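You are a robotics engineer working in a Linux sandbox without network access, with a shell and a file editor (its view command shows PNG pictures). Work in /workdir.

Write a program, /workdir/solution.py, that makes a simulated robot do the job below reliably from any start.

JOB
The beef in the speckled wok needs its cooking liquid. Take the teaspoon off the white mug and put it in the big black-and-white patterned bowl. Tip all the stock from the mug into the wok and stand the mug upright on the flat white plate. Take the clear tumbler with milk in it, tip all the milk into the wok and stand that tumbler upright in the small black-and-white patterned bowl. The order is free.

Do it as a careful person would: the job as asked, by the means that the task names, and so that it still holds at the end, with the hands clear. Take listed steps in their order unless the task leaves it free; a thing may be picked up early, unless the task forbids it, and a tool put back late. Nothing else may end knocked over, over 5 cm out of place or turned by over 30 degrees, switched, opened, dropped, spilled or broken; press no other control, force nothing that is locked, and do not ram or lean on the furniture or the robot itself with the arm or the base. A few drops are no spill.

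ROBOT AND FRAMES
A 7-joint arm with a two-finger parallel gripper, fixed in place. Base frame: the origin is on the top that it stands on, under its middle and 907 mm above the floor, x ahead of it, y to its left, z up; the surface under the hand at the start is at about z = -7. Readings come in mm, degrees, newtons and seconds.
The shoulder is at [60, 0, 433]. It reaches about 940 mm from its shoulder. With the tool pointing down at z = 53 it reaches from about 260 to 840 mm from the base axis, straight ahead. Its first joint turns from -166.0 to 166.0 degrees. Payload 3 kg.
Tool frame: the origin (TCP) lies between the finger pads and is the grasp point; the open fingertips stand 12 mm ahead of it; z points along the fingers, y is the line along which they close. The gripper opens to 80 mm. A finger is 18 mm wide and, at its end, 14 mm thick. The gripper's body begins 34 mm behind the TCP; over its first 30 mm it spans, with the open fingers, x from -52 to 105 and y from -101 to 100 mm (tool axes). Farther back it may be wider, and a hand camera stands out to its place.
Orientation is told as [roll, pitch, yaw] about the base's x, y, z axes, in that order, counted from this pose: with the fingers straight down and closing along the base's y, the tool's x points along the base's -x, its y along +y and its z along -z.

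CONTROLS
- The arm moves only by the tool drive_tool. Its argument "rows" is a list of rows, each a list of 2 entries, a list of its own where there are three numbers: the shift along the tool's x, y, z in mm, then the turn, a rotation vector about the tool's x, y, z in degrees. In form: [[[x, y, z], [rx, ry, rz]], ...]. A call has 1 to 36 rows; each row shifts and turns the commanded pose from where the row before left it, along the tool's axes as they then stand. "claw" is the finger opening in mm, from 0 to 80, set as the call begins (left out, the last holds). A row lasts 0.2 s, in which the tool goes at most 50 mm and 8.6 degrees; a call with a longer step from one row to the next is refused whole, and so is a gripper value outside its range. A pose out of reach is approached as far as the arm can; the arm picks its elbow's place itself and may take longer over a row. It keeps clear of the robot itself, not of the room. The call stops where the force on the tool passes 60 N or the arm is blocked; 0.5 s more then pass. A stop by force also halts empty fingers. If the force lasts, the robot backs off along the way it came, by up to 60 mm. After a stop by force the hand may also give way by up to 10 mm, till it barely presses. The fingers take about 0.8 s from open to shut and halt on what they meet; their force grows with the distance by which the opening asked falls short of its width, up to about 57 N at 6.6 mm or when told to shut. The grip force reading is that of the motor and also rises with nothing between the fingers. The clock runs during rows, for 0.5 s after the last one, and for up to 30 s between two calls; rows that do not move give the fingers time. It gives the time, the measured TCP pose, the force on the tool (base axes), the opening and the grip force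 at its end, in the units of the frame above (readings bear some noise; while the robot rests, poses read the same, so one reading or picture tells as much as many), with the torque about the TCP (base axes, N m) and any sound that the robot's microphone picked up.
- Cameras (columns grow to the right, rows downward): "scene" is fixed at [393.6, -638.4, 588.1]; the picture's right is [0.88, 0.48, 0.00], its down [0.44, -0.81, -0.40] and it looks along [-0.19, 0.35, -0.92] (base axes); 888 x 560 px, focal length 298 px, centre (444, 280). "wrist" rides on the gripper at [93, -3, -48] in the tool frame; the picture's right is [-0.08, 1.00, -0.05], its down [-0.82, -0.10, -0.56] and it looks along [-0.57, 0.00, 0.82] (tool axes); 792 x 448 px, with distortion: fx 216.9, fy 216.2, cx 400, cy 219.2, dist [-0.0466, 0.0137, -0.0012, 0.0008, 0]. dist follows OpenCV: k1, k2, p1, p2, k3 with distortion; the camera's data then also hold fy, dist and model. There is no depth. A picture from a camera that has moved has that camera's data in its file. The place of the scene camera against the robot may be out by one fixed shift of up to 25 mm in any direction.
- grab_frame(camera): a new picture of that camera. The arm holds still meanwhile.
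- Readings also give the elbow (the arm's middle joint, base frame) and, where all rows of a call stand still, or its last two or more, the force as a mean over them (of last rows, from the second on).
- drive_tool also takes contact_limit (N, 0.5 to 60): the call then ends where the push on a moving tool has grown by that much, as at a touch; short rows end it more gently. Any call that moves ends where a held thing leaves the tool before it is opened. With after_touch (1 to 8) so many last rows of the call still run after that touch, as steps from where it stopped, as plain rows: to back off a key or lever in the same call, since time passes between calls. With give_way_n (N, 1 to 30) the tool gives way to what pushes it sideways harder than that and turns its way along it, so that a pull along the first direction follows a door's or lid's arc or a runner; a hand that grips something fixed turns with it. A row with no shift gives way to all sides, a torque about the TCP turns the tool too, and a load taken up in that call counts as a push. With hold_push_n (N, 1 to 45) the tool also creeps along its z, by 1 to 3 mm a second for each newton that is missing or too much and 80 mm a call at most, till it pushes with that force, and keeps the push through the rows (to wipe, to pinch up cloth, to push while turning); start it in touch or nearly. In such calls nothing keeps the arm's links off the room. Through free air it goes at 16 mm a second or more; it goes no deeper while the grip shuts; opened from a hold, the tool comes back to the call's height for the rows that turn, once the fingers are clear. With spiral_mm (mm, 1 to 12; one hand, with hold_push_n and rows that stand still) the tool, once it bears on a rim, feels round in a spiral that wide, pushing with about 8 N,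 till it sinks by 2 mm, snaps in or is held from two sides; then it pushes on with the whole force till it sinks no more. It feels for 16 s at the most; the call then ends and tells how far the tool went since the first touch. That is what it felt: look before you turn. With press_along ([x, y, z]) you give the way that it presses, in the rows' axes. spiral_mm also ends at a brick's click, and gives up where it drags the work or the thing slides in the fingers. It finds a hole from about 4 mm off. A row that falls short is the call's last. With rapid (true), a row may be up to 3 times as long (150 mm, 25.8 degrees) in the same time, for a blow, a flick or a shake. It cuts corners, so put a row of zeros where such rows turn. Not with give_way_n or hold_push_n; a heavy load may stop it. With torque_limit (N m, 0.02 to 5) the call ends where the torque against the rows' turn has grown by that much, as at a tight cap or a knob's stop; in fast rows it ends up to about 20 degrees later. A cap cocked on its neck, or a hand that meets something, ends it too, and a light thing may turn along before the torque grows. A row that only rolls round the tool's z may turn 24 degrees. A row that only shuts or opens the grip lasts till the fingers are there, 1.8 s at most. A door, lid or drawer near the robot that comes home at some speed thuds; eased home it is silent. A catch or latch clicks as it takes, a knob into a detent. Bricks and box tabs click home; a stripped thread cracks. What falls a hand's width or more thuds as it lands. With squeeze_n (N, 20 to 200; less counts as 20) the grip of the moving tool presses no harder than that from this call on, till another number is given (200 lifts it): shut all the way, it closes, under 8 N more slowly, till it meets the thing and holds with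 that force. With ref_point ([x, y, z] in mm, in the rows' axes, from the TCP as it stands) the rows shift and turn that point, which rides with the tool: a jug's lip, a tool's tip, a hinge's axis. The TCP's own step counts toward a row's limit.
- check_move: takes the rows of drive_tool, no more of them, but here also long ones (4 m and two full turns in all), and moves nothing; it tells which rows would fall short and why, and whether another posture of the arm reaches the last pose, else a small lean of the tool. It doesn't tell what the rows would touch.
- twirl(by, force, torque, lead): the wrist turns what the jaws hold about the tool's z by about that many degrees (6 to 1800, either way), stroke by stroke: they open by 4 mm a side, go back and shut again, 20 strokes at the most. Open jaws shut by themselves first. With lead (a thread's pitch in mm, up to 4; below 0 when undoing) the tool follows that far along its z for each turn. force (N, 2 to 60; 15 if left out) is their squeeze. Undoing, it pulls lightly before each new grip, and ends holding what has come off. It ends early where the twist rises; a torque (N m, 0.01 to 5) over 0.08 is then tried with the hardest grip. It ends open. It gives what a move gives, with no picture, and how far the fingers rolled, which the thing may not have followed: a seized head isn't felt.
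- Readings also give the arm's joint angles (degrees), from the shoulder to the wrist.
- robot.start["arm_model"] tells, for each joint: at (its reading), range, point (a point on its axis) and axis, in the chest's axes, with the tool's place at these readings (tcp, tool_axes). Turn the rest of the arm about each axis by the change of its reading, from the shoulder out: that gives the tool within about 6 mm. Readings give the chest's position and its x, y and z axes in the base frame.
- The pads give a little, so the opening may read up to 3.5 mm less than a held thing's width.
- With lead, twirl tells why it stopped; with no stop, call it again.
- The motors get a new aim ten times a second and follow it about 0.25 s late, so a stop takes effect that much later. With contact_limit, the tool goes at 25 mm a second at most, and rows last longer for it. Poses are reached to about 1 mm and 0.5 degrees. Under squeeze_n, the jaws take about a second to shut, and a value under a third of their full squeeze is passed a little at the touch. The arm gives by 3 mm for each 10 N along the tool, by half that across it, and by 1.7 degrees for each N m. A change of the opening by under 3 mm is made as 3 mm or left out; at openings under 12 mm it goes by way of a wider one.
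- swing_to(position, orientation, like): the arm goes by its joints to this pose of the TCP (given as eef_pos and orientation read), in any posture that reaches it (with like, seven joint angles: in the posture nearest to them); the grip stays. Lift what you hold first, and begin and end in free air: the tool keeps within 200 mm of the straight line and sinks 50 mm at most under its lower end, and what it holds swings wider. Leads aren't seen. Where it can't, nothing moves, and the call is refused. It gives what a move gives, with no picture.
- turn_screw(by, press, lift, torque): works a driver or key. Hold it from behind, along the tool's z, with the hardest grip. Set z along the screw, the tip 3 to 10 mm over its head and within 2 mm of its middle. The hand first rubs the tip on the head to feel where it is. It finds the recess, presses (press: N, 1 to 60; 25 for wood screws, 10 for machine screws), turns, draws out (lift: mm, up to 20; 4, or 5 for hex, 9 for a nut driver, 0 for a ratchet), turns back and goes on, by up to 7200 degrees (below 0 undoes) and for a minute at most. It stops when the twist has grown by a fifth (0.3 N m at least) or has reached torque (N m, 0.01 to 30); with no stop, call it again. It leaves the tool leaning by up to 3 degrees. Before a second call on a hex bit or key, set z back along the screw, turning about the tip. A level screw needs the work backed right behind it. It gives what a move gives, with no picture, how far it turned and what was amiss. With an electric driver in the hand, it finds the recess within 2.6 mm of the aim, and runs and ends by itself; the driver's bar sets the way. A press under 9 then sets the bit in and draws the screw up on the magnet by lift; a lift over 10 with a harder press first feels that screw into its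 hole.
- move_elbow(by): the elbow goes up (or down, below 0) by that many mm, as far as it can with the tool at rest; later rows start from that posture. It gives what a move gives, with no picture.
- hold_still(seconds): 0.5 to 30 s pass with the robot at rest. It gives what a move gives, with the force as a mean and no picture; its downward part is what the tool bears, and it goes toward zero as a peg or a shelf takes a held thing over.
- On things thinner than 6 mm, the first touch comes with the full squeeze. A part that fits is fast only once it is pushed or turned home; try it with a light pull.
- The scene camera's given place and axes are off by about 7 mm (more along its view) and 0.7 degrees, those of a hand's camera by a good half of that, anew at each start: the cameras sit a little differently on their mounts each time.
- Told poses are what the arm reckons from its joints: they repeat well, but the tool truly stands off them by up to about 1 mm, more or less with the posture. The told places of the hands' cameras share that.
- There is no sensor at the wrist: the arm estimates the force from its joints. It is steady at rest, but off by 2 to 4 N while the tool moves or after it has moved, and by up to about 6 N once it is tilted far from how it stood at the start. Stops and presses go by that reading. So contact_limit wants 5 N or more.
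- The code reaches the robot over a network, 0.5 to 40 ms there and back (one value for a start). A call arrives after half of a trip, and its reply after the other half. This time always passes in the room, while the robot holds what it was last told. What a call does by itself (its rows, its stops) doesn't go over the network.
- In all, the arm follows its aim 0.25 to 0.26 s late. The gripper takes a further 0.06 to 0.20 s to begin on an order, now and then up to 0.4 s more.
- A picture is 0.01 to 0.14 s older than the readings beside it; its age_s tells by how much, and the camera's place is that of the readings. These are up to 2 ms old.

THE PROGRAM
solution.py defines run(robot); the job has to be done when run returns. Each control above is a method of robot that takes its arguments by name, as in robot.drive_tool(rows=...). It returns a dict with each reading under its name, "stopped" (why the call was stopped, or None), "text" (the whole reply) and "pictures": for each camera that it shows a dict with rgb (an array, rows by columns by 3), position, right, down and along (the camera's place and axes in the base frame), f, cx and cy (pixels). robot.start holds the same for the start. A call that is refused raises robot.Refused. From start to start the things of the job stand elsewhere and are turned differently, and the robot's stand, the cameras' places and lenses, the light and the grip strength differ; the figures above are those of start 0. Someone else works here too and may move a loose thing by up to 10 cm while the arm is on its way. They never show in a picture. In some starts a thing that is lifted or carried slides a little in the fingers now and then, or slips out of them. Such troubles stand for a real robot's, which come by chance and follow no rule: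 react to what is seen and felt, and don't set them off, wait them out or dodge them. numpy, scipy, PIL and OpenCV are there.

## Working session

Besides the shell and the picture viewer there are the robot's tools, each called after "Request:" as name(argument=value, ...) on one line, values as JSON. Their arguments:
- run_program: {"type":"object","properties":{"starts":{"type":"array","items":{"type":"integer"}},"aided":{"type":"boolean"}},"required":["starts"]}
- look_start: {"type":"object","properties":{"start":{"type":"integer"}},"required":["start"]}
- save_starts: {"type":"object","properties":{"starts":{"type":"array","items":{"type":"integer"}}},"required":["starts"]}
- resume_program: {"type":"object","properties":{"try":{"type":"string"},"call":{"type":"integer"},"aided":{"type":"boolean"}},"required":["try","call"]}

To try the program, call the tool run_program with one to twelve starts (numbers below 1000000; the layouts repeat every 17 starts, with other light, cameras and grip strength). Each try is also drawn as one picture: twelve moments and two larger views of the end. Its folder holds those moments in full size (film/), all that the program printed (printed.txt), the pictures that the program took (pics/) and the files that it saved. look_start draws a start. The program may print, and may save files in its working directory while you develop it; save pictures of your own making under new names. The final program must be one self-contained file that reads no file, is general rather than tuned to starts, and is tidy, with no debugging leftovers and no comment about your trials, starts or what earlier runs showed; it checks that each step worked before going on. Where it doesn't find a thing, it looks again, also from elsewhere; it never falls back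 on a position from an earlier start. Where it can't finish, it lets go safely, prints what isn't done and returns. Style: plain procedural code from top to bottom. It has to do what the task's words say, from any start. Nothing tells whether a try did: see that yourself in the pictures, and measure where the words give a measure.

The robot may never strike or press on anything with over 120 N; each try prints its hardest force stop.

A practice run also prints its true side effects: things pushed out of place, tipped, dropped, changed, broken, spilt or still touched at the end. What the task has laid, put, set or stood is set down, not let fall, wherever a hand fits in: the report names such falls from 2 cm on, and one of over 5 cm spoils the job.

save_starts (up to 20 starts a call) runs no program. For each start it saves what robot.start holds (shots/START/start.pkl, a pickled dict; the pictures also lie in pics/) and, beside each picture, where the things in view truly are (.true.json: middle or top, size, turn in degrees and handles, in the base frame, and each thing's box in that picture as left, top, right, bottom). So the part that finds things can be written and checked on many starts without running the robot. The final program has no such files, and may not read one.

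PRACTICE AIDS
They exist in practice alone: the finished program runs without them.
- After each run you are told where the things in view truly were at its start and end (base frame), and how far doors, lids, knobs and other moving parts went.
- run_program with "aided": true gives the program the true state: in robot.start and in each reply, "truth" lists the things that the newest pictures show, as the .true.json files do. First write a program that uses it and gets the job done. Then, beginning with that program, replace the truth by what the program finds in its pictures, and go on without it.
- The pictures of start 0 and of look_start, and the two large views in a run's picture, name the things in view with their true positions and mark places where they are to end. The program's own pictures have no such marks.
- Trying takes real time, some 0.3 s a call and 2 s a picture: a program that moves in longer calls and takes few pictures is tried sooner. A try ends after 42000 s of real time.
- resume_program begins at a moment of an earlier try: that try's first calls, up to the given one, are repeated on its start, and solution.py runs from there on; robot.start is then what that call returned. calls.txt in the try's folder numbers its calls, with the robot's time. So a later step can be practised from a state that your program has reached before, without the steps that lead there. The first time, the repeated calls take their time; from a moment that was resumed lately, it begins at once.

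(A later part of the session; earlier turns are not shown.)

```bash
cd /workdir/dev; cat src/d_pic.py src/e_find.py; cat wrap.py; cat build.sh
```

```text
# ---------------------------------------------------------------- pictures

def project(pic, points):
    """Pixels of points, and which of them lie in the picture."""
    offset = np.asarray(points, float) - pic["position"]
    depth = offset @ pic["along"]
    x, y = (offset @ pic[axis] / np.maximum(depth, 1e-3) for axis in ("right", "down"))
    r2 = np.minimum(x * x + y * y, 6)
    k1, k2, p1, p2, k3 = pic.get("dist", np.zeros(5))
    gain = 1 + r2 * (k1 + r2 * (k2 + r2 * k3))
    u = pic["f"] * (x * gain + 2 * p1 * x * y + p2 * (r2 + 2 * x * x)) + pic["cx"] - 0.5
    v = pic.get("fy", pic["f"]) * (y * gain + p1 * (r2 + 2 * y * y) + 2 * p2 * x * y) + pic["cy"] - 0.5
    rows, columns = pic["rgb"].shape[:2]
    inside = (depth > 5) & (r2 < 6) & (u > 1) & (u < columns - 2) & (v > 1) & (v < rows - 2)
    return np.clip(np.stack([u, v], -1), -3000, 3000), inside


def sample(pic, image, points):
    """Values of an image where points appear, and which of them lie in the picture."""
    pixels, inside = project(pic, points)
    table = pixels.reshape(-1, pixels.shape[-2], 2).astype(np.float32)
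    values = cv2.remap(image, table, None, cv2.INTER_LINEAR, borderMode=cv2.BORDER_REPLICATE)
    return values.reshape(inside.shape + image.shape[2:]), inside


def brightness(pic, blur):
    """The picture in grey, where 1 is about as bright as the counter."""
    grey = cv2.GaussianBlur(pic["rgb"].astype(np.float32).mean(2), (0, 0), blur)
    return grey / np.float32(np.percentile(grey, 70))


def camera_shift(pics):
    """How far the wrist camera sits from its told place, in tool axes, from the dark sides of the pads."""
    edge = np.vstack([grid([9], [9], np.linspace(-4, 7.5, 6)), grid([9], np.linspace(3, 7.5, 6), [9.3]),
                      grid([9], np.linspace(3, 7.5, 6), [-5.8])])
    outward = np.repeat([Y, UP, -UP], 6, 0)
    finger = np.vstack([grid([9], [11, 12.5], [-6, -2, 2, 6]), [[9, 13, -9], [9, 14.5, -12], [9, 16, -15]]])

    def match(pic, side, shifts, gap):
        shade = np.log(brightness(pic, gap) + 0.1)
        dark, around, white = (
            sample(pic, shade, placed(pic["tool"], (points + Y * pic["opening"] / 2) * [1, side, 1]
                                      - shifts[:, None]))[0]
            for points in (edge - outward * gap, edge + outward * gap, finger))
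        contrast = np.clip(around - dark, -0.5, 1.2).reshape(-1, 3, 6).mean(2)
        return (np.sqrt(np.maximum(contrast, 0)) @ [1.5, 1, 0.7] + np.minimum(white.mean(1) - dark.mean(1), 0.8)
                - 2 * dark.std(1) - 3 * white.std(1))

    best = np.zeros(3)
    for reach, step, gap in ((19.5, 1.5, 1.5), (3, 0.5, 0.9), (1, 0.2, 0.7)):
        shifts = best + grid(*[np.arange(-reach, reach + step / 2, step)] * 3)
        scores = np.mean([match(pic, side, shifts, gap) for pic, side in product(pics, (-1, 1))], 0)
        best = shifts[scores.argmax()]
    return best, scores.max()


def hidden_by(pic, points, centres, radii):
    """Which points lie behind any of some balls."""
    rays = points - pic["position"]
    reach = length(rays)
    hidden = np.zeros(reach.shape, bool)
    for centre, radius in zip(centres - pic["position"], radii):
        nearest = np.clip(rays @ centre / reach, 0, reach)
        hidden |= centre @ centre - 2 * nearest * (rays @ centre) / reach + nearest ** 2 < radius ** 2
    return hidden


def clear_of_hand(pic):
    """Which pixels of a wrist picture show neither the fingers nor the palm."""
    half = pic["opening"] / 2
    blocks = [grid([-10, 10], side * (half + np.array(across)), along) for side in (-1, 1)
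              for across, along in (((-2, 16), (-6, 12)), ((3, 22), (-16, -6)), ((6, 31), (-40, -16)))]
    blocks += [grid([-10, 20], [y, y + 20], [-50, -35]) for y in range(-100, 100, 20)]
    clear = np.ones(pic["rgb"].shape[:2], np.uint8)
    for block in blocks:
        cv2.fillConvexPoly(clear, cv2.convexHull(project(pic, placed(pic["tool"], block))[0].astype(np.int32)), 0)
    return clear


def edge_distances(pic):
    """For 16 directions: how far each pixel is from an edge that gets brighter that way, in quarter pixels."""
    shade = brightness(pic, 1.0) * 2000
    dx, dy = cv2.Sobel(shade, -1, 1, 0), cv2.Sobel(shade, -1, 0, 1)
    slope = np.hypot(dx, dy) + 1e-3
    sharp = cv2.morphologyEx(slope, cv2.MORPH_TOPHAT, np.ones((7, 7)))
    grain = max(np.median(sharp), 25)
    edges = pic["clear"] * cv2.Canny(np.int16(dx * sharp / slope), np.int16(dy * sharp / slope),
                                     2.5 * grain, 5 * grain, L2gradient=True)
    way = np.degrees(np.arctan2(dy, dx))
    away = [np.uint8((edges == 0) | (np.abs(wrap(way - angle)) > 22)) for angle in np.arange(16) * 22.5]
    return np.uint8([np.minimum(4 * cv2.distanceTransform(mask, cv2.DIST_L2, 5), 255) for mask in away])


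def find_hob(job, pics):
    """The pose of the middle of the black hob, at whose front corner the robot stands, and how well it shows."""
    cell, half = 6, 170
    steps = np.arange(-half, half + 1) * cell
    points = grid(steps, steps, [job.counter + 5]).reshape(len(steps), len(steps), 3)
    column = job.arm.points[0] * [1, 1, 0] + np.outer(range(130, 500, 60), UP)
    total, weight = np.zeros((2, len(steps), len(steps)), np.float32)
    for pic in pics:
        values, seen = sample(pic, brightness(pic, 0.7), points)
        for height in (60, 100):
            on_stand = points + (pic["position"] - points) * height / pic["position"][2]
            seen &= (np.abs(on_stand[..., 0] + 20) > 215) | (np.abs(on_stand[..., 1]) > 195)
        seen &= ~hidden_by(pic, points, column, [95] * len(column))
        share = seen * (4.0 * sample(pic, pic["clear"], points)[0] if "clear" in pic else 1.0)
        total += share * np.clip((0.5 - values) * 6, -0.5, 1)
        weight += share
    darkness = total / np.maximum(weight, 1)
    window = grid(*[np.arange(-64, 65) * cell] * 2, [0]).reshape(129, 129, 3)
    beyond = (np.abs(window[8:-8, 8:-8, :2]) - HOB_HALF).max(2)
    pattern = np.select([beyond < -24, beyond < 0, beyond < 24], [0.15, 1, -1]).astype(np.float32)
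    shifts = window[56:-56, 56:-56].reshape(-1, 3)
    best = (-np.inf, None)
    for axes in [turn(UP, angle) for angle in range(-90, 91)]:
        table = ((window + HOB_FROM_STAND) @ axes.T / cell + half)[..., 1::-1].astype(np.float32)
        scores = cv2.matchTemplate(cv2.remap(darkness, table, None, cv2.INTER_LINEAR), pattern, cv2.TM_CCORR)
        scores = scores.ravel() / np.abs(pattern).sum() - 0.02 * (length(shifts) / 50) ** 2
        if scores.max() > best[0]:
            best = (scores.max(), pose(axes @ (shifts[scores.argmax()] + HOB_FROM_STAND) + UP * job.counter, axes))
    return best[::-1]


def calibrated(job, pic):
    """A picture of the wrist camera with its true place, the tool's pose and the opening added."""
    tool = camera_pose(pic) @ np.linalg.inv(job.camera)
    pic = dict(pic, tool=tool, opening=job.now["opening"], position=pic["position"] + tool[:3, :3] @ job.camera_shift)
    pic["clear"] = clear_of_hand(pic)
    pic["edges"] = edge_distances(pic)
    return pic


def camera_pose(pic):
    axes = Rotation.from_matrix(np.array([pic["right"], pic["down"], pic["along"]]).T)
    return pose(pic["position"], axes.as_matrix())


def look(job):
    return calibrated(job, job.robot.grab_frame(camera="wrist")["pictures"]["wrist"])


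# ---------------------------------------------------------------- finding things

def outline(points, shade=0):
    """A chain of points as rows of: point, tangent, and 1 or -1 where its right side is brighter or darker."""
    tangents = np.gradient(points, axis=0)
    return np.c_[points, tangents / length(tangents)[:, None], np.full(len(points), shade)]


def rim_outline(name):
    kind = VESSELS[name]
    ring = heading(np.arange(0, 360, 7.5))
    return np.vstack([outline(ring * (kind.radius - inset), shade) for inset, shade in kind.edges])


def cup_outline(name, eye):
    """The rim of a cup and the outline of its body, for an eye at a place in the cup's axes."""
    kind = VESSELS[name]
    half = np.degrees(np.arccos(min(kind.radius / length(eye[:2]), 0.9)))
    arc = heading(bearing(eye) + np.linspace(-half, half, 24))
    foot = arc * CUPS[name].foot - UP * kind.height
    sides = [outline(np.linspace(foot[end], arc[end] * kind.radius, 14)) for end in (0, -1)]
    return np.vstack([rim_outline(name), outline(foot), *sides])


def handle_outline():
    arc = heading(np.linspace(-75, 75, 14))[:, [0, 2, 1]]
    return np.vstack([outline(arc * size + [40, side, -42]) for size in ([37, 0, 31], [28, 0, 22]) for side in (-3, 3)])


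def match(pics, shape, frames, blur):
    """For each of several poses of an outline, the share of it that lies on edges, within a blur in pixels."""
    points = shape[:, :3] @ frames[:, :3, :3].transpose(0, 2, 1) + frames[:, None, :3, 3]
    ahead = points + shape[:, 3:6] @ frames[:, :3, :3].transpose(0, 2, 1)
    total, count = 0, 0.2 * len(shape)
    for pic in pics:
        closeness = max(170 / length(points[0].mean(0) - pic["position"]), 1)
        nearness = np.exp(-0.5 * (np.arange(256) / 4 / blur / closeness) ** 2)
        pixels, seen = project(pic, points)
        tangent = project(pic, ahead)[0] - pixels
        right = np.rint(np.degrees(np.arctan2(tangent[..., 1], tangent[..., 0])) / 22.5).astype(int) + 4
        column, row = np.moveaxis(np.rint(pixels).astype(int), -1, 0) * seen
        brighter, across, darker = (nearness[pic["edges"][(right + by) % 16, row, column]] for by in (0, 4, 8))
        seen &= pic["clear"][row, column] > 0
        total += (seen * (np.maximum(brighter * (shape[:, 6] >= 0), darker * (shape[:, 6] <= 0)) - 0.7 * across)).sum(1)
        count += seen.sum(1)
    return total / count


def varied(frame, changes):
    """A pose changed by rows of: shift along and turn about its own x, y and z, and growth in percent."""
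    frames = np.tile(np.eye(4), (len(changes), 1, 1))
    frames[:, :3, 3] = changes[:, :3]
    frames[:, :3, :3] = Rotation.from_rotvec(changes[:, 3:6], degrees=True).as_matrix()
    frames[:, :3, :3] *= 1 + changes[:, 6, None, None] / 100
    return frame @ frames


def fit(job, pics, shape, frame, spread):
    """Fit an outline near a pose, each change within about its spread: the pose, the scale and the match."""
    changes = job.random.normal(size=(700, 7))
    for blur in (3, 2.2, 1.6, 1.2, 1, 1, 1):
        scores = match(pics, shape, varied(frame, changes * spread), blur)
        best = changes[np.argsort(0.006 * (changes[:, np.nonzero(spread)[0]] ** 2).sum(1) - scores)[:24]]
        changes = best[job.random.integers(12, size=200)]
        changes += job.random.normal(size=(200, len(best))) @ (best - best.mean(0)) / 6
    fitted = varied(frame, best.mean(0)[None] * spread)
    scale = length(fitted[0, :3, 0])
    return pose(fitted[0, :3, 3], fitted[0, :3, :3] / scale), scale, match(pics, shape, fitted, 1.2)[0]


def search(job, pics, shape, frames, spread, tries=3):
    """The best fit of an outline, begun from the most promising of many poses."""
    scores = match(pics, shape[::2], frames, 3.5)
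    fits = []
    for _ in range(tries):
        frame = frames[scores.argmax()]
        fits.append(fit(job, pics, shape, frame, spread))
        scores[np.abs((frames - frame) * [40, 0, 0, 1]).max((1, 2)) < 14] = -1
    return max(fits, key=lambda found: found[2])


def spoon_outline():
    places = np.r_[-70, -69, -67, np.arange(-64, 67, 4.5), 68.5, 70]
    side = np.c_[places, np.interp(places, *SPOON[:, :2].T), np.interp(places, *SPOON[:, ::2].T)]
    return np.vstack([outline(side), outline(side * [1, -1, 1])])


def spread_around(centre, reach, step, turns=(0,)):
    """Level poses on a grid within reach of a point."""
    offsets = grid(*[np.arange(-(reach // step), reach // step + 1) * step] * 2, [0])
    frames = np.array([pose(centre, turn(UP, angle)) for angle in turns])
    shifts = np.zeros((len(offsets), 1, 4, 4))
    shifts[:, 0, :3, 3] = offsets
    return (frames + shifts[length(offsets) <= reach]).reshape(-1, 4, 4)


def find_rim(job, name, pics, centre, reach, rise=0):
    """Look for a vessel within reach of a point and clear of the others; if it shows, note where it is."""
    kind = VESSELS[name]
    frames = spread_around(centre, reach, 8)
    for other in job.rims.keys() - job.worked_on - {name}:
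        apart = length((frames[:, :3, 3] - job.rims[other].centre)[:, :2])
        frames = frames[apart >= min(0.7 * (job.rims[other].radius + kind.radius), apart.max())]
    frame, scale, score = search(job, pics, rim_outline(name), frames, [5, 5, rise, 0, 0, 0, 3], 1 + reach // 100)
    TRACE("rim", name, reach, frame[:3, 3], "%.3f %.2f" % (scale, score))
    if score >= kind.least:
        job.rims[name] = SimpleNamespace(centre=frame[:3, 3], radius=scale * kind.radius)
    return score >= kind.least


def drift_of(job, name, pic):
    """Find a vessel again in a picture and tell how far it is from where it was."""
    before = job.rims[name].centre
    if not (find_rim(job, name, [pic], before, 0) or find_rim(job, name, [pic], before, 140)):
        raise Trouble(f"the {name} is not to be seen")
    return length(job.rims[name].centre - before)




import pickle,traceback
np.set_printoptions(precision=1,suppress=True,linewidth=200)
_L=[];_P=[];_T={}
def TRACE(*a): _L.append('    '+' '.join(str(x) for x in a))
class _Robot:
    def __init__(s,r): s.r=r;s.start=r.start;s.Refused=r.Refused;s.last={};s.note(r.start)
    def note(s,o):
        for t in o.get('truth',[]):
            _T[t['name']]=t
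            if t['name'] in('teaspoon','mug','tumbler','side plate','serving bowl','cereal bowl','speckled wok'):
                v=np.array([*t['centre'],t['yaw'],t['tilt']])
                if t['name'] not in s.last or np.abs(v-s.last[t['name']]).max()>1.5: s.last[t['name']]=v;_L.append('  TRUE %s %s'%(t['name'],v.astype(int)))
    def __getattr__(s,n):
        def f(**k):
            try: o=getattr(s.r,n)(**k)
            except s.r.Refused as e: _L.append('REFUSED %s %s'%(n,e));raise
            if n=='grab_frame': _L.append('pic %d'%len(_P))
            else: _L.append('%.1f %s %s %s q%s F%s op %s/%s %s %s'%(o['time'],n[:5],' '.join('%s=%s'%(a,len(b) if a=='rows' else b) for a,b in k.items() if a not in('position','orientation','like')),np.array(o['eef_pos']),np.round(o['joint angles']).astype(int),np.array(o['wrist_force']),o['opening'],o['gripper_force'],o['stopped'] or '',' '.join('%s:%s'%(a,b) for a,b in o.items() if a not in s.start and a not in('stopped','text','truth') and 'mean' not in a and 'allow' not in a)))
            s.note(o);return o
        return f
_look=look
def look(job):
    p=_look(job);_P.append({**{k:v for k,v in p.items() if k not in('edges','clear')},'truth':dict(_T)});return p
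_run=run
def run(robot):
    try: _run(_Robot(robot))
    except Exception: print(traceback.format_exc()[-400:])
    open('trace.txt','w').write('\n'.join(_L)+'\n');pickle.dump((robot.start,_P,_T,0),open('log.pkl','wb'))
#!/bin/sh
cd /workdir/dev; cat src/*.py "$@" > ../solution.py; python -m py_compile ../solution.py && wc -l ../solution.py; rm -rf ../__pycache__
```

```bash
cd /workdir/dev; cat common.py fake.py tr.py pics.py t15.py; ls; ls ../runs
```

```text
from lib import *
import glob,time,sys,os
exec(compile(''.join(open(f).read() for f in sorted(glob.glob('/workdir/dev/src/*.py'))),'/workdir/solution.py','exec'))
np.set_printoptions(precision=0,suppress=True,linewidth=220)
def mkjob(d): return SimpleNamespace(arm=read_arm(d),now=d,counter=-6,rims={},posts=[],load=np.zeros((0,4)),random=np.random.default_rng(0))
def I(x): return np.round(x).astype(int).tolist()
def loadrun(f):
    st,log,T,sh=pickle.load(open(f+'/log.pkl','rb'))[:4];return st,log,T
def truerims(T):
    z=T['tumbler']['foot_top_z'][0];c=lambda n:np.array([*T[n]['centre'][:2],T[n]['foot_top_z'][1]])
    w=c('speckled wok')-90.5*heading(T['speckled wok']['yaw']);w[2]=z+92
    return {'wok':w,'big bowl':c('serving bowl'),'plate':c('side plate'),'small bowl':c('cereal bowl'),'mug':c('mug')-19*heading(T['mug']['yaw']),'tumbler':c('tumbler')},z
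def sheet(ims,c,f='/workdir/dev/o.png'):
    ims=list(ims)
    while len(ims)%c: ims.append(0*ims[0])
    cv2.imwrite(f,np.vstack([np.hstack(ims[i:i+c]) for i in range(0,len(ims),c)])[:,:,::-1])
def label(im,t):
    im=np.ascontiguousarray(im);cv2.putText(im,str(t),(4,18),0,.6,(255,0,0),2);return im
def rect(p,c,half,cell,R=np.eye(3)):
    n=int(2*half/cell);g=(np.arange(n)-(n-1)/2)*cell
    return sample(p,p['rgb'],(grid(-g,-g,[0])@R.T+c).reshape(n,n,3))[0]
def prep(p):
    p['clear']=clear_of_hand(p);p['edges']=edge_distances(p);return p
def TRACE(*a): print(*a)
_mk=mkjob
def mkjob(d):
    j=_mk(d);j.worked_on=set();j.posts=list(STAND);return j
def why(job,q):
    """worst ball and obstacle"""
    global ROOM
    c=clearance(job,q[None])[0];b=c.argmin();nl=len(LINK_BALLS)
    ball='L%d'%b if b<nl else 'H%s'%I(HAND_BALLS[b-nl][:3])
    tool,points,axes=forward(job.arm,q[None])
    if b<nl: j,f,a,s,d,r=LINK_BALLS[b];p=points[0,j]+axes[0,f]*a+axes[0,s]*d
    else: p=placed(tool[0],HAND_BALLS[b-nl][:3])
    te=np.minimum(q-job.arm.low,job.arm.high-q)
    return 'clear %d %s at hob %s; j%d end %d'%(c[b],ball,I(placed(np.linalg.inv(job.hob),p)),te.argmin()+1,te.min())
def explain(job,path,q):
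    print('  begin',I(q),why(job,q));q=q[None]
    for k,(a,b) in enumerate(zip(path,path[1:])):
        n=steps_between(a,b,40,12);w=[]
        for i in range(1,n+1):
            q2,m=solve(job.arm,between(a[None],b[None],i/n),q,4);w.append((ease(job,q2)[0]-10*max(m[0]-1.5,0),why(job,q2[0]),m[0],np.abs(q2-q).max()));q=q2
        e=min(w);print('  ->%d'%(k+1),I(q[0]),'ease %d %s miss %.1f whirl %d'%(*e[:3],max(x[3] for x in w)))
def truejob(sn):
    d,T=load(sn);R,z=truerims(T);job=mkjob(d);job.hob=np.load('/workdir/dev/hobs.npy')[sn];job.counter=job.hob[2,3]=z;job.load=None;job.emptied=set()
    job.rims={n:SimpleNamespace(centre=c.copy(),radius=VESSELS[n].radius) for n,c in R.items()};return job,T
import common
from common import *
G=vars(common)
H=np.load('/workdir/dev/hobs.npy')
class Fake:
    class Refused(Exception): pass
    def __init__(s,d): s.start=d;s.arm=read_arm(d);s.q=np.array(d['joint angles']);s.cmd=forward(s.arm,s.q[None])[0][0];s.low=99;s.t=0;s.log=[];s.miss=0
    def read(s,stop=None):
        t=forward(s.arm,s.q[None])[0][0]
        return {'eef_pos':t[:3,3],'orientation':Rotation.from_matrix(t[:3,:3]@FINGERS_DOWN).as_euler('xyz',degrees=True),'joint angles':s.q.copy(),'opening':5,'gripper_force':40,'stopped':stop,'wrist_force':[0,0,0]}
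    def drive_tool(s,rows,**k):
        for sh,r in rows:
            s.cmd=s.cmd@pose(sh,turn(r,1));q,m=solve(s.arm,s.cmd,s.q[None],8);s.q=q[0];s.miss=max(s.miss,m[0]);s.t+=.2
        return s.read('touch' if k.get('contact_limit')==6 else None)
    def swing_to(s,position,orientation,like):
        s.log.append('S%d'%np.abs(s.q-like).max());s.q=np.array(like);s.cmd=forward(s.arm,s.q[None])[0][0];return s.read()
    def hold_still(s,seconds): return s.read()
def trial(sn,moved=None,seed=0):
    d,T=load(sn);R,z=truerims(T);rb=Fake(d);rng=np.random.default_rng(seed)
    def get_clear(job):
        job.hob=H[sn].copy();job.hob[2,3]=job.counter=z;job.now=rb.read();G['swing_straight'](job,way_out(job))
    def survey(job):
        job.posts=STAND+[(placed(job.hob,[400,200,130]),420)];P=lookouts(job,0);begin_best(job,[P]);move(job,P[1:],45);job.posts=STAND
        job.rims={n:SimpleNamespace(centre=c.copy(),radius=VESSELS[n].radius) for n,c in R.items()};job.handle=T['mug']['yaw'];rb.log=[x for x in rb.log if rb.log[-1][0]=='!']
    def TRACE(*a):
        if a[0]=='TROUBLE': rb.log.append('!!'+str(a[1]));raise Trouble('')
        if a[0]=='best': rb.log.append('%d:e%d%s'%(a[1],a[5],'c%d'%a[7] if a[7] else ''))
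    G.update(get_clear=get_clear,survey=survey,look=lambda job:None,drift_of=lambda *a:0,TRACE=TRACE,look_at_load=lambda j:None,find_rim=lambda *a,**k:True,search=lambda j,p,s,f,*a:(f[0],1,1),
      find_spoon=lambda j,p:pose([*T['teaspoon']['centre'][:2],R['mug'][2]],turn(UP,T['teaspoon']['yaw']+180)))
    for f in('take_spoon','take_cup','pour','stand_cup'):
        if '_'+f not in G: G['_'+f]=G[f]
        G[f]=(lambda f:lambda *a:(rb.log.append('|'+f[:2]),G['_'+f](*a))[1])(f)
    t=time.time()
    try: G['run'](rb)
    except Trouble as e: rb.log.append('!!'+str(e))
    print(sn,' '.join(rb.log),'miss %.1f'%rb.miss,'%ds'%(time.time()-t),flush=True)
if __name__=='__main__':
    for a in sys.argv[1:]: trial(int(a))
import sys,re,glob
# compact trace: python tr.py RUN START [from] [to]
f=glob.glob('/workdir/runs/%03d_start%s*/trace.txt'%(int(sys.argv[1]),sys.argv[2]));f=min(f,key=len)
a,b=[float(x) for x in (sys.argv[3:]+['0','9999'][len(sys.argv)-3:])];t=0;o=''
for l in open(f):
    m=re.match(r'(\d+\.\d) ',l)
    if m: t=float(m[1])
    if not a<=t<=b: continue
    l=re.sub(r' +',' ',l.strip()).replace('[ ','[');l=re.sub(r'stopped in row (\d+): the force on the tool changed.*',r'TOUCH\1',l)
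    if 'swing' not in l: l=re.sub(r'q\[.*?\] ','',l)
    if 'TOUCH' not in l: l=re.sub(r'F\[.*?\] ','',l)
    o+=('\n' if m else ' | ')+l[:150].replace('drive rows=','d').replace('contact_limit','cl')
print(o)
from common import *
ims=[]
for a in sys.argv[1:]:
    f,idx=a.split(':');r,s=f.split('/');log=loadrun(f'/workdir/runs/{int(r):03d}_start{s}')[1]
    for i in idx.split(','): ims.append(label(cv2.resize(log[int(i)]['rgb'],(528,299),interpolation=cv2.INTER_AREA),f'{s}-{int(i)%len(log)}'))
sheet(ims,3)
from fake import *
_ch=G['choose']
def choose(job,paths,costs):
    r=_ch(job,paths,costs)
    if r[2]<float(os.environ.get('LIM',-10)) and r[1] is not None: print('path',r[0],'ease',int(r[2]));explain(job,paths[r[0]],r[1])
    return r
G['choose']=choose
for a in sys.argv[1:]: trial(int(a))
base.py
build.sh
common.py
e1.py
e2.py
e3.py
e4.py
e5.py
e6.py
fake.py
hob.py
hobs.npy
kitchen.json
lib.py
mont.py
o.png
o1.png
pics.py
room.py
sc0.png
sc1.png
sc2.png
sc3.png
sc4.png
shifts.npy
show.py
src
study.py
t1.py
t10.py
t11.py
t12.py
t13.py
t14.py
t15.py
t16.py
t17.py
t18.py
t19.py
t2.py
t20.py
t21.py
t3.py
t4.py
t5.py
t6.py
t7.py
t8.py
t9.py
tr.py
v1_wrap.py
wrap.py
x1.py
x2.py
x3.py
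zoom.py
002_start10
003_start0
004_start0
005_start0
006_start0
007_start0
011_start11
011_start18
011_start4
012_start0
012_start1
012_start10
012_start11
012_start2
012_start3
012_start4
012_start5
012_start6
012_start7
012_start8
012_start9
013_start12
013_start13
013_start14
013_start15
014_start12
014_start13
014_start14
014_start15
015_start12
015_start13
015_start16
016_start13
017_start12
018_start17
018_start19
018_start20
018_start21
018_start22
018_start23
018_start24
018_start25
018_start26
018_start27
```

```bash
cd /workdir/dev; python tr.py 18 26 40 100; for s in 17 19 20 21 22 23 24 25 26 27; do echo $s $(grep -o 'claw=0 .* op [0-9./]*' ../runs/018_start$s/trace.txt | grep -o 'op .*' | tr '\n' ' '); grep 'in hand' ../runs/018_start$s/trace.txt | sed 's/ *in hand//; s/  */ /g' | tr '\n' ';'; echo; done
```

```text
40.0 swing [418.2 -575.2 136.7] q[-21 53 -33 107 37 10 -173] op 35.6/0.1 | pic 8 | rim tumbler 0 [383.4 -616.3 85.1] 1.011 0.72
41.5 d4 claw=32 [418.9 -611.4 109.1] op 31.6/0.1
43.7 d2 cl=8 [419.7 -611.8 67.7] op 31.6/0.2 | pic 9 | rim tumbler 0 [384. -617.1 85.1] 1.000 0.58
45.1 d2 claw=0 [420.4 -611.7 67.9] op 5.6/23.4 | TRUE tumbler [383 -618 40 138 0]
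46.5 d4 [418.9 -611.3 93.2] op 5.6/24.3 | TRUE tumbler [382 -617 66 137 1]
48.1 d5 [419.9 -611.5 190.7] op 5.6/24.1 | TRUE tumbler [383 -617 163 137 1] | best 0 of 3 ease 20 cost 0 None
51.1 d12 [149.6 -683.3 189.8] op 5.6/24.2 | TRUE tumbler [135 -649 163 59 1] | pic 10 | in hand 0.62 [1.7 0.8 0.9] [-0.5 1.8] | rim wok 0 [69.9 -653.9 84.5] 0.993 0.52
54.4 d12 [133.7 -697.3 202. ] op 5.4/23.8 | TRUE tumbler [158 -663 184 48 53] | pic 11 | in hand 0.65 [0.7 0.4 -0.1] [-1.3 -2. ]
59.9 d24 [80.2 -684.7 187.5] op 5.2/24.6 | TRUE tumbler [118 -668 175 29 60]
62.4 hold_ seconds=2 [80.4 -684.6 187.2] op 5.2/23.6 | pic 12 | in hand 0.37 [-2.3 1.7 10.5] [-3.2 -41.4] | best 0 of 1 ease -6 cost 0 None
64.6 d6 [85.1 -689.5 200.7] op 5.6/24.4 stopped in row 6: the arm was blocked (hand on something outside); the commanded pose is now the mea | TRUE speckled wok [140 -585 72 78 33] | TRUE tumbler [126 -676 204 58 96] | TROUBLE the arm was stopped on its way
69.7 d23 [73.5 -682. 179.1] op 5.4/24.1 the wrist leant on something, up to 9 N: stops so far:1 | TRUE mug [310 -710 44 110 4] | TRUE speckled wok [155 -599 52 80 0] | TRUE tumbler [85 -650 151 14 17]
75.6 d27 [416.3 -603.6 74. ] op 5.4/23.2 stops so far:1 | TRUE tumbler [382 -613 47 143 16]
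76.7 d36 cl=6 [415.9 -603. 73.9] F[0.2 1. -3.8] op 5.2/23.8 TOUCH3 | TRUE tumbler [382 -612 47 144 14]
77.8 d2 claw=25.2 [416. -603.5 73.5] op 25.2/0.0 stops so far:1 | TRUE tumbler [383 -620 40 142 0]
79.5 d6 [415.3 -603.1 152.9] op 25.2/0.1 stops so far:1 | best 0 of 1 ease 24 cost 0 None
81.5 d7 [422.5 -386.7 234.6] op 25.2/0.0 stops so far:1 | pic 13
83.1 d5 [515.1 -552.2 231.8] op 25.2/0.1 stops so far:1 | pic 14
84.8 d5 [319.4 -615.8 213.2] op 25.2/0.0 stops so far:1 | pic 15 | rim wok 480 [142.2 -689.7 88.9] 0.991 0.61 | rim big bowl 480 [694. -611.2 80.3] 0.994 0.72 | rim plate 480 [486.5 -748.5 12.3] 1.002 0.76 | rim small bowl 480 [446.3 -405.4 45.9] 1.003 0.76 | rim tumbler 480 [384.8 -620.9 84.2] 1.019 0.74 | rim mug 480 [321.2 -727.9 90.9] 1.001 0.64 | best 24 of 48 ease 10 cost 0 [-7. 63.7 -51.4 109.2 79. 22.6 -182.6]
92.5 swing [354.2 -575.7 136.8] q[-9 62 -49 110 76 20 -182] op 25.2/0.1 stops so far:1 | pic 16 | rim tumbler 0 [384.9 -619.4 85.6] 1.006 0.74
94.0 d4 claw=32 [349.5 -612.1 109.2] op 32.2/0.0 stops so far:1
96.1 d2 cl=8 [348.5 -612. 69.3] op 32.2/0.1 stops so far:1 | pic 17 | rim tumbler 0 [383.7 -620.2 85.6] 1.006 0.64
97.5 d2 claw=0 [348.5 -611.8 69.3] op 5.6/23.6 stops so far:1
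99.0 d4 [349.3 -611.6 93.8] op 5.6/24.6 stops so far:1 | TRUE tumbler [384 -621 65 141 1]
17 op 27.4/28.9 op 5.0/29.4 op 6.1/29.3
 0.64 [2.7 0.6 0.7] [-1.2 0.8]; 0.58 [ 0.6 -0.2 -1. ] [-1.2 -1.4]; 0.62 [ 0. 0.1 -0.9] [-1. -0.5]; 0.64 [-0.5 -0.3 1.3] [1.3 2.5]; 0.63 [-0.1 0.1 0.3] [ 0.6 -0.1]; 0.60 [ 2.3 -0.7 0.1] [ 1. -0.7]; 0.64 [ 0.4 -0.1 -0.5] [-0.6 0.5]; 0.62 [0.1 0.2 0.3] [-0.5 -0.3]; 0.44 [-0.5 -0. -0.1] [ 0.5 -0.2]; 0.58 [0.2 0.1 0.1] [-0. -0.3];
19 op 27.4/37.3 op 5.3/37.4 op 6.2/36.3 op 6.1/37.1
 0.58 [2.1 1.7 2.4] [-0.3 2.7]; 0.60 [-0.2 -0.5 -1.5] [-1.6 -0.9]; 0.54 [0.1 0.1 0. ] [0.2 0.1]; 0.59 [-0.1 -0.4 -1.1] [-1.2 -0.6]; 0.59 [-0.8 -0.4 -0. ] [0.1 1.7]; 0.57 [ 1.1 0.1 -0.3] [-0.4 -0.2]; 0.53 [ 1. -0.5 0.4] [-0.6 0. ]; 0.57 [-0.2 -0.2 -0.4] [-0.2 0.1]; 0.57 [ 0.1 0. -1. ] [-1. -0.4]; 0.44 [ 0.1 -0. 1.6] [1.4 0.6]; 0.51 [-0.2 0.1 -0.6] [ 0.1 -0.5];
20 op 27.0/62.6 op 4.2/61.9 op 6.0/61.7
 0.57 [ 1.3 1. -2.1] [-1. 1.2]; 0.59 [0.6 0.1 0.4] [ 0. -0.3]; 0.61 [ 0.7 -0. -0.8] [-1.1 -1.7]; 0.61 [-1. -0.2 1.4] [1.9 3. ]; 0.62 [0.6 1.5 0.9] [ 0.2 -2. ]; 0.61 [ 1.7 -0.3 -0.1] [ 0.7 -0.9]; 0.66 [ 0. -0.4 -0.9] [-0.4 0.4]; 0.56 [0.2 0.4 1.1] [ 0.3 -0.3]; 0.54 [-0.1 0.3 -1.5] [-0.9 0.2]; 0.60 [0.4 0.2 0.1] [0.3 0.5];
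21 op 27.4/56.0 op 4.8/55.9 op 6.3/55.8
 0.59 [2.7 0.7 0.3] [-1.6 -0.7]; 0.64 [ 0.2 -0. 0.3] [-0.4 0.3]; 0.61 [-0.1 -0.1 -0.9] [-1.1 -0.2]; 0.65 [ 0.3 -0.4 1. ] [0.2 0.5]; 0.60 [-0.8 0.4 -1.1] [ 0.2 -0.6]; 0.62 [1.7 0.2 1.2] [ 0.2 -0.3]; 0.65 [ 0.4 -0.3 0.8] [0.3 0.4]; 0.62 [0.2 0.2 0.4] [-0.1 -0.4]; 0.60 [0. 0.3 0.4] [0.1 0.5]; 0.63 [ 0.1 0.1 -0.3] [-0.1 -0. ];
22 op 27.3/58.1 op 4.9/58.3 op 5.9/57.7 op 5.9/58.4 op 5.9/57.8
 0.59 [1.7 0.4 0.9] [-1. 2.]; 0.58 [0.9 0.4 0.6] [-0. -2.5]; 0.59 [ 0.3 -0.3 -1.5] [-2.3 -0.1]; 0.61 [-0.3 -0.1 -0.1] [0.3 0.5]; 0.60 [-0.1 -0. -0.2] [-0.3 0. ]; 0.61 [ 1.1 -0.8 1.5] [ 0.4 -0.3]; 0.65 [-0. -0.2 -0.4] [-0.2 0.2]; 0.62 [0. 0. 0.7] [ 0.4 -0.6]; 0.48 [0. 0.1 0.2] [0.4 0.4];
23 op 27.4/48.2 op 4.1/48.1 op 6.0/47.8
 0.56 [2. 1. 0.] [-0.9 1.6]; 0.61 [ 0.2 -0.1 -0.1] [ 0.2 -4.9]; 0.59 [ 0.6 -0.1 -1.8] [-1.5 -2.1]; 0.61 [-0.3 -0.1 0.2] [ 1.2 -6.7]; 0.63 [-0.3 -0.1 -0.1] [-0. 0.4]; 0.58 [ 3.1 -0.7 -0.6] [ 0.3 -1.3]; 0.53 [-0.5 -0.5 0.1] [0.2 1.5]; 0.54 [ 0.6 0.1 -0.6] [-1.1 -1.1]; 0.58 [-0.1 0.1 0.4] [ 0.6 -0.5]; 0.59 [-0.1 0.1 -0. ] [0.3 0.2];
24 op 27.4/44.9 op 4.4/44.7 op 6.3/44.6
 0.58 [1.5 0.5 0.5] [-1. 2.9]; 0.60 [ 0.8 0.5 -0.6] [-0.7 -2.7]; 0.55 [-0.2 -0.2 1.4] [1. 2.1]; 0.62 [-0.2 -0.2 -1.2] [-1. -0.8]; 0.61 [-0. 0. 0.7] [0.7 0.3]; 0.60 [ 2.7 -0.7 1.6] [ 1. -0.]; 0.58 [-0.9 -0.4 -1.4] [-0.8 -0. ]; 0.55 [-0. 0.2 0.4] [0.8 0.6]; 0.56 [0.1 0.2 0.1] [-0.3 -0.7]; 0.55 [ 0.2 -0.4 -0.4] [ 0.3 -0.3];
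25 op 27.7/26.6 op 5.1/25.9 op 6.2/25.8
 0.59 [2. 0.7 0.1] [-1.3 -3.6]; 0.57 [ 0.2 0. -0.2] [-0. -0.3]; 0.61 [1. 0.5 0.4] [-0.4 -1. ]; 0.65 [-1.1 -0.7 -0.2] [0.5 1.8]; 0.61 [-0.1 -0.1 0.1] [ 0.3 -0.1]; 0.59 [ 2.7 -0.4 -0.1] [ 0.1 -2.2]; 0.61 [ 0.1 -0.2 -0.1] [-0.1 0.5]; 0.60 [0. 0.2 0. ] [-0.1 -0.4]; 0.44 [-0.3 -0.3 -0.7] [ 0.3 -3.4]; 0.51 [0.2 0.2 0.3] [-0.1 -0.1];
26 op 27.6/24.0 op 5.6/23.4 op 5.6/23.6 op 16.2/23.5 op 18.4/24.1
 0.62 [1.7 0.8 0.9] [-0.5 1.8]; 0.65 [ 0.7 0.4 -0.1] [-1.3 -2. ]; 0.37 [-2.3 1.7 10.5] [ -3.2 -41.4]; 0.60 [ 2.4 -0.6 -0.4] [ 1. -0.8]; 0.61 [-0.4 0.3 -0.8] [1.2 0.9]; 0.60 [-0.5 0.3 -0.1] [ -0.2 -27.2]; 0.56 [ 0.2 -0.1 1.1] [-1. -3.4]; 0.60 [-0.1 -0.4 -0.2] [-0.3 -4.4]; 0.57 [ 0.1 0.3 -0. ] [0.1 0.2]; 0.21 [-0.5 1.1 6.7] [-0.1 28.5]; 0.30 [1.4 0.8 7.9] [-2. 34.2];
27
```

```bash
cd /workdir/dev; for s in 17 19 20 21 22 23 24 25 26; do echo "== $s"; grep 'TRUE serving' ../runs/018_start$s/trace.txt | tail -1; grep -B12 'laid' ../runs/018_start$s/trace.txt | grep -E 'TRUE teaspoon|claw|contact' | sed 's/q\[[^]]*\]//; s/  */ /g' | tail -4; done; grep -h hold_ ../runs/018_start*/trace.txt | sed 's/q\[[^]]*\]//; s/  */ /g' | cut -c1-90
```

```text
== 17
  TRUE serving bowl [ 655 -615   35  143    0]
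32.3 drive rows=5 contact_limit=6 [ 649.2 -548.7 56.7] F[ 0.8 -0.4 -1.3] op 27.4/29.3 
 TRUE teaspoon [ 653 -593 37 95 20]
33.4 drive rows=2 claw=35.4 [ 649.2 -548.7 56.7] F[ 0.7 -0.4 -1.1] op 35.4/0.0 
 TRUE teaspoon [ 653 -596 21 95 13]
== 19
  TRUE serving bowl [ 722 -552   35  134    0]
38.7 drive rows=6 contact_limit=6 [ 654.9 -552.6 57.9] F[ 0.8 -0.1 -1.6] op 27.4/36.5 
 TRUE teaspoon [ 698 -553 37 -180 21]
39.8 drive rows=2 claw=35.4 [ 654.8 -552.6 57.7] F[ 0.4 -0.1 -1.2] op 35.4/0.0 
 TRUE teaspoon [ 704 -551 21 179 14]
== 20
  TRUE serving bowl [877  68  38 117   0]
34.5 drive rows=5 contact_limit=6 [817.8 42.5 63.7] F[ 1.2 1.9 -2.8] op 27.0/62.2 
 TRUE teaspoon [ 857 60 44 -156 21]
35.6 drive rows=2 claw=35.0 [817.8 42.5 65.1] F[ 0.2 0.2 -1.3] op 35.0/0.0 
 TRUE teaspoon [ 860 62 24 -157 13]
== 21
  TRUE serving bowl [ 691 -572   38  -51    0]
35.1 drive rows=6 contact_limit=6 [ 628. -545.5 60.5] F[-0.4 -1.8 1.7] op 27.2/56.3 
 TRUE teaspoon [ 669 -563 42 158 22]
36.2 drive rows=2 claw=35.2 [ 627.9 -545.6 61.7] F[-1.3 -0.8 1.3] op 35.1/0.1 
 TRUE teaspoon [ 674 -565 23 158 13]
== 22
  TRUE serving bowl [ 735 -593   37  136    0]
34.0 drive rows=5 contact_limit=6 [ 702.9 -534.4 62.6] F[-0.3 2.9 0.6] op 27.3/57.8 
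 TRUE teaspoon [ 724 -571 40 119 22]
35.2 drive rows=2 claw=35.3 [ 702.9 -534.3 62.4] F[-0.4 2.8 0.7] op 35.3/0.0 
 TRUE teaspoon [ 728 -576 22 117 14]
== 23
  TRUE serving bowl [832 -19  37  -2   0]
42.4 drive rows=6 contact_limit=6 [797.5 -77.3 63. ] F[-1.9 0.8 1.3] op 27.4/48.5 
 TRUE teaspoon [ 821 -39 40 -122 21]
43.5 drive rows=2 claw=35.4 [797.5 -77.3 63. ] F[-1.9 0.8 1.2] op 35.2/0.3 
 TRUE teaspoon [ 822 -34 22 -123 13]
== 24
  TRUE serving bowl [ 946  -61   34 -125    0]
52.0 drive rows=6 contact_limit=6 [883.7 -31.7 59.2] F[ 0.2 -3.2 3.7] op 27.4/45.6 
 TRUE teaspoon [924 -49 38 156 21]
53.2 drive rows=2 claw=35.4 [883.6 -31.7 59.3] F[ 0.2 -3.1 4. ] op 35.1/0.1 
 TRUE teaspoon [929 -52 19 157 13]
== 25
  TRUE serving bowl [904  43  35 -82   0]
38.1 drive rows=6 contact_limit=6 [838.3 39.5 59.9] F[ 2.5 -0.7 0.4] op 27.3/25.7 
 TRUE teaspoon [ 880 43 39 -176 23]
39.3 drive rows=2 claw=35.3 [838.2 39.6 59.8] F[ 2.5 -0.7 0.7] op 35.5/0.1 
 TRUE teaspoon [ 886 45 20 -177 13]
== 26
  TRUE serving bowl [ 693 -614   36  141    0]
28.9 drive rows=6 contact_limit=6 [ 634.7 -586.5 61.5] F[-0.1 1.3 -2.1] op 27.6/24.0 
 TRUE teaspoon [ 674 -604 40 155 22]
30.1 drive rows=2 claw=35.6 [ 634.6 -586.6 61.5] F[-0.1 1.3 -1.8] op 35.6/0.2 
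 TRUE teaspoon [ 676 -609 21 161 13]
58.8 hold_ seconds=2 [ 12.4 -681.7 189.5] F[-1.2 -0.2 -3.6] op 5.0/28.9 
102.9 hold_ seconds=2 [ 12.1 -681.4 188.4] F[-1.1 -0.7 -3.4] op 6.1/28.7 
73.5 hold_ seconds=2 [ 125.7 -673.3 188. ] F[ 2.6 -1. -3.6] op 5.1/36.5 
152.7 hold_ seconds=2 [ 123.7 -673.2 186.8] F[ 2.2 -1.2 -4.1] op 6.1/37.5 
66.9 hold_ seconds=2 [ 524.9 -455.4 186.5] F[ 3.6 1.4 -5.3] op 4.2/61.7 
110.0 hold_ seconds=2 [ 519.6 -456.8 184.4] F[ 1.7 -1.1 -3.9] op 6.0/61.9 
67.3 hold_ seconds=2 [ 77.8 -661.8 186.2] F[-2.9 -0.5 -3.6] op 4.6/55.8 
110.2 hold_ seconds=2 [ 74. -661.2 183.9] F[-3.2 0.2 -1.3] op 6.3/55.8 
68.6 hold_ seconds=2 [ 72.7 -671.5 192.2] F[ 2. 2.2 -1.4] op 4.9/58.5 
113.5 hold_ seconds=2 [ 67.2 -669.1 186.4] F[ 2.4 2.9 -1.8] op 5.9/57.4 
77.7 hold_ seconds=2 [ 498.5 -487.2 188.6] F[-0.7 2.3 -0.3] op 3.9/47.8 
120.9 hold_ seconds=2 [ 496.5 -488.6 189. ] F[-0.6 1.2 -2.1] op 5.8/47.7 
84.5 hold_ seconds=2 [ 546.5 -503. 186.4] F[ 0.6 -8.1 -3.4] op 4.4/45.0 
129.9 hold_ seconds=2 [ 546.9 -504.4 186.5] F[ 0.4 -7.4 -2.5] op 5.9/44.9 
71.8 hold_ seconds=2 [ 493. -427.8 187.7] F[ 6.5 1.5 -2.8] op 4.3/25.9 
116.3 hold_ seconds=2 [ 491.2 -428.3 188.5] F[ 6.2 0.6 -1.6] op 5.9/26.1 
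62.4 hold_ seconds=2 [ 80.4 -684.6 187.2] F[ 2.2 0.7 -12.1] op 5.2/23.6 
113.7 hold_ seconds=2 [ 190.2 -659.2 189. ] F[ 3.1 0.8 -11.6] op 5.0/24.3 stops so far:1
117.7 hold_ seconds=2 [ 190.4 -660. 190.8] F[ 3.6 0.7 -9.3] op 5.0/23.7 the wrist leant on
```

```bash
cd /workdir/dev; python tr.py 18 27; python tr.py 18 23 85 125 | cut -c1-260
```

```text
 | TRUE teaspoon [767 213 94 -149 3] | TRUE serving bowl [676 638 35 -149 0] | TRUE mug [752 203 40 -148 0] | TRUE speckled wok [590 5 51 176 0] | TRUE side plate [764 428 3 -135 0] | TRUE tumbler [634 308 39 -148 0] | TRUE cereal bowl [510 525 22 -72 0]
2.3 swing [367.6 120.9 352. ] q[4 -34 24 162 2 52 21] op 79.9/0.1 | best 0 of 1 ease 25 cost 0 [124.7 41.1 -66.6 139.1 31.7 18.6 -130.4]
6.6 swing [238.2 269.1 297.6] q[23 -34 49 166 1 42 22] op 79.9/0.1
8.3 swing [30.4 316.9 184.2] q[37 -2 59 166 1 21 22] op 79.9/0.1
9.4 swing [-64.5 285.7 144.7] q[54 14 50 166 2 11 21] op 79.9/0.1
12.8 swing [175.9 413.6 191.3] q[122 13 -43 153 13 14 -52] op 79.9/0.1
15.3 swing [420.7 380.2 234.3] q[124 39 -66 140 26 18 -126] op 79.9/0.0 | pic 0
16.9 d5 [595.2 455.2 233.5] op 79.9/0.0 | pic 1
18.6 d5 [640.5 255.4 213.4] op 79.9/0.0 | pic 2 | rim wok 480 [675.3 -1.5 85.1] 0.991 0.53 | rim big bowl 480 [675.9 638.8 77.8] 0.998 0.78 | rim plate 480 [764.1 427.8 11.7] 0.996 0.80 | rim small bowl 480 [510.3 525.5 49.5] 1.005 0.75 | rim tumbler 480 [633.5 307.6 82.3] 1.027 0.73 | rim mug 480 [767.6 212.8 85.6] 1.007 0.45

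86.1 d16 [548.9 102.8 193.2] op 3.5/47.9 | TRUE tumbler [514 95 162 149 6] | pic 13 | in hand 0.61 [-0.3 -0.1 0.2] [1.2 -6.7] | rim small bowl 0 [539.1 51.7 50.4] 0.997 0.71
88.3 d7 [574.4 56.9 100.5] op 3.5/48.0 | TRUE tumbler [538 54 70 148 1] | pic 14 | in hand 0.63 [-0.3 -0.1 -0.1] [-0. 0.4] | rim small bowl 0 [539.7 52.4 50.4] 1.021 0.70
89.4 d2 [574.8 59.3 93.1] op 3.5/48.0 | TRUE tumbler [539 56 63 148 0]
91.5 d13 cl=6 [575.1 59.4 83.4] F[-2.4 1.3 0.8] op 3.5/48.4 TOUCH8 | TRUE tumbler [539 56 53 148 0] | TRUE cereal bowl [539 56 23 -7 0]
92.8 d2 claw=23.5 [575. 59.4 83.3] op 23.5/0.1
94.5 d6 [574.3 85. 157.1] op 23.5/0.1 | pic 15 | rim tumbler 0 [538.9 54.6 98.9] 1.012 0.70 | rim small bowl 0 [538.3 54.8 50.4] 1.000 0.68 | best 6 of 30 ease 8 cost 0 None
98.8 d13 [731.5 -332.6 141.8] op 23.5/0.1 | pic 16 | rim mug 0 [728. -385.7 90.3] 1.005 0.68
101.0 d4 claw=32 [754.7 -363.9 114.3] op 31.5/0.1
103.2 d2 cl=8 [754.5 -364.3 73.8] op 31.5/0.0 | pic 17 | rim mug 0 [727.3 -386.7 90.3] 0.999 0.50
104.6 d2 claw=0 [754.4 -364.4 73.4] op 6.0/47.8 | TRUE mug [711 -392 42 -170 0]
106.0 d4 [756. -362.4 98.6] op 6.0/47.8 | TRUE mug [712 -390 67 -170 0]
107.5 d5 [755.8 -362.1 192. ] op 6.0/48.5 | TRUE mug [712 -389 160 -170 0] | best 0 of 3 ease 9 cost 0 None
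110.2 d11 [545.1 -437.2 192.5] op 6.0/48.2 | TRUE mug [505 -403 161 118 1] | pic 18 | in hand 0.58 [3.1 -0.7 -0.6] [0.3 -1.3] | rim wok 0 [468.6 -472.1 86.2] 1.006 0.46
113.2 d11 [545.2 -462. 204.8] op 6.0/48.3 | TRUE mug [541 -401 193 107 56] | pic 19 | in hand 0.53 [-0.5 -0.5 0.1] [0.2 1.5]
118.4 d22 [496.5 -489.6 189.6] op 5.8/47.7 | TRUE mug [513 -433 208 114 115]
120.9 hold_ seconds=2 [496.5 -488.6 189. ] op 5.8/47.7 | pic 20 | in hand 0.54 [0.6 0.1 -0.6] [-1.1 -1.1]
124.8 d16 [547. -436. 194.1] op 5.8/47.9 | TRUE mug [507 -402 162 118 1]
```

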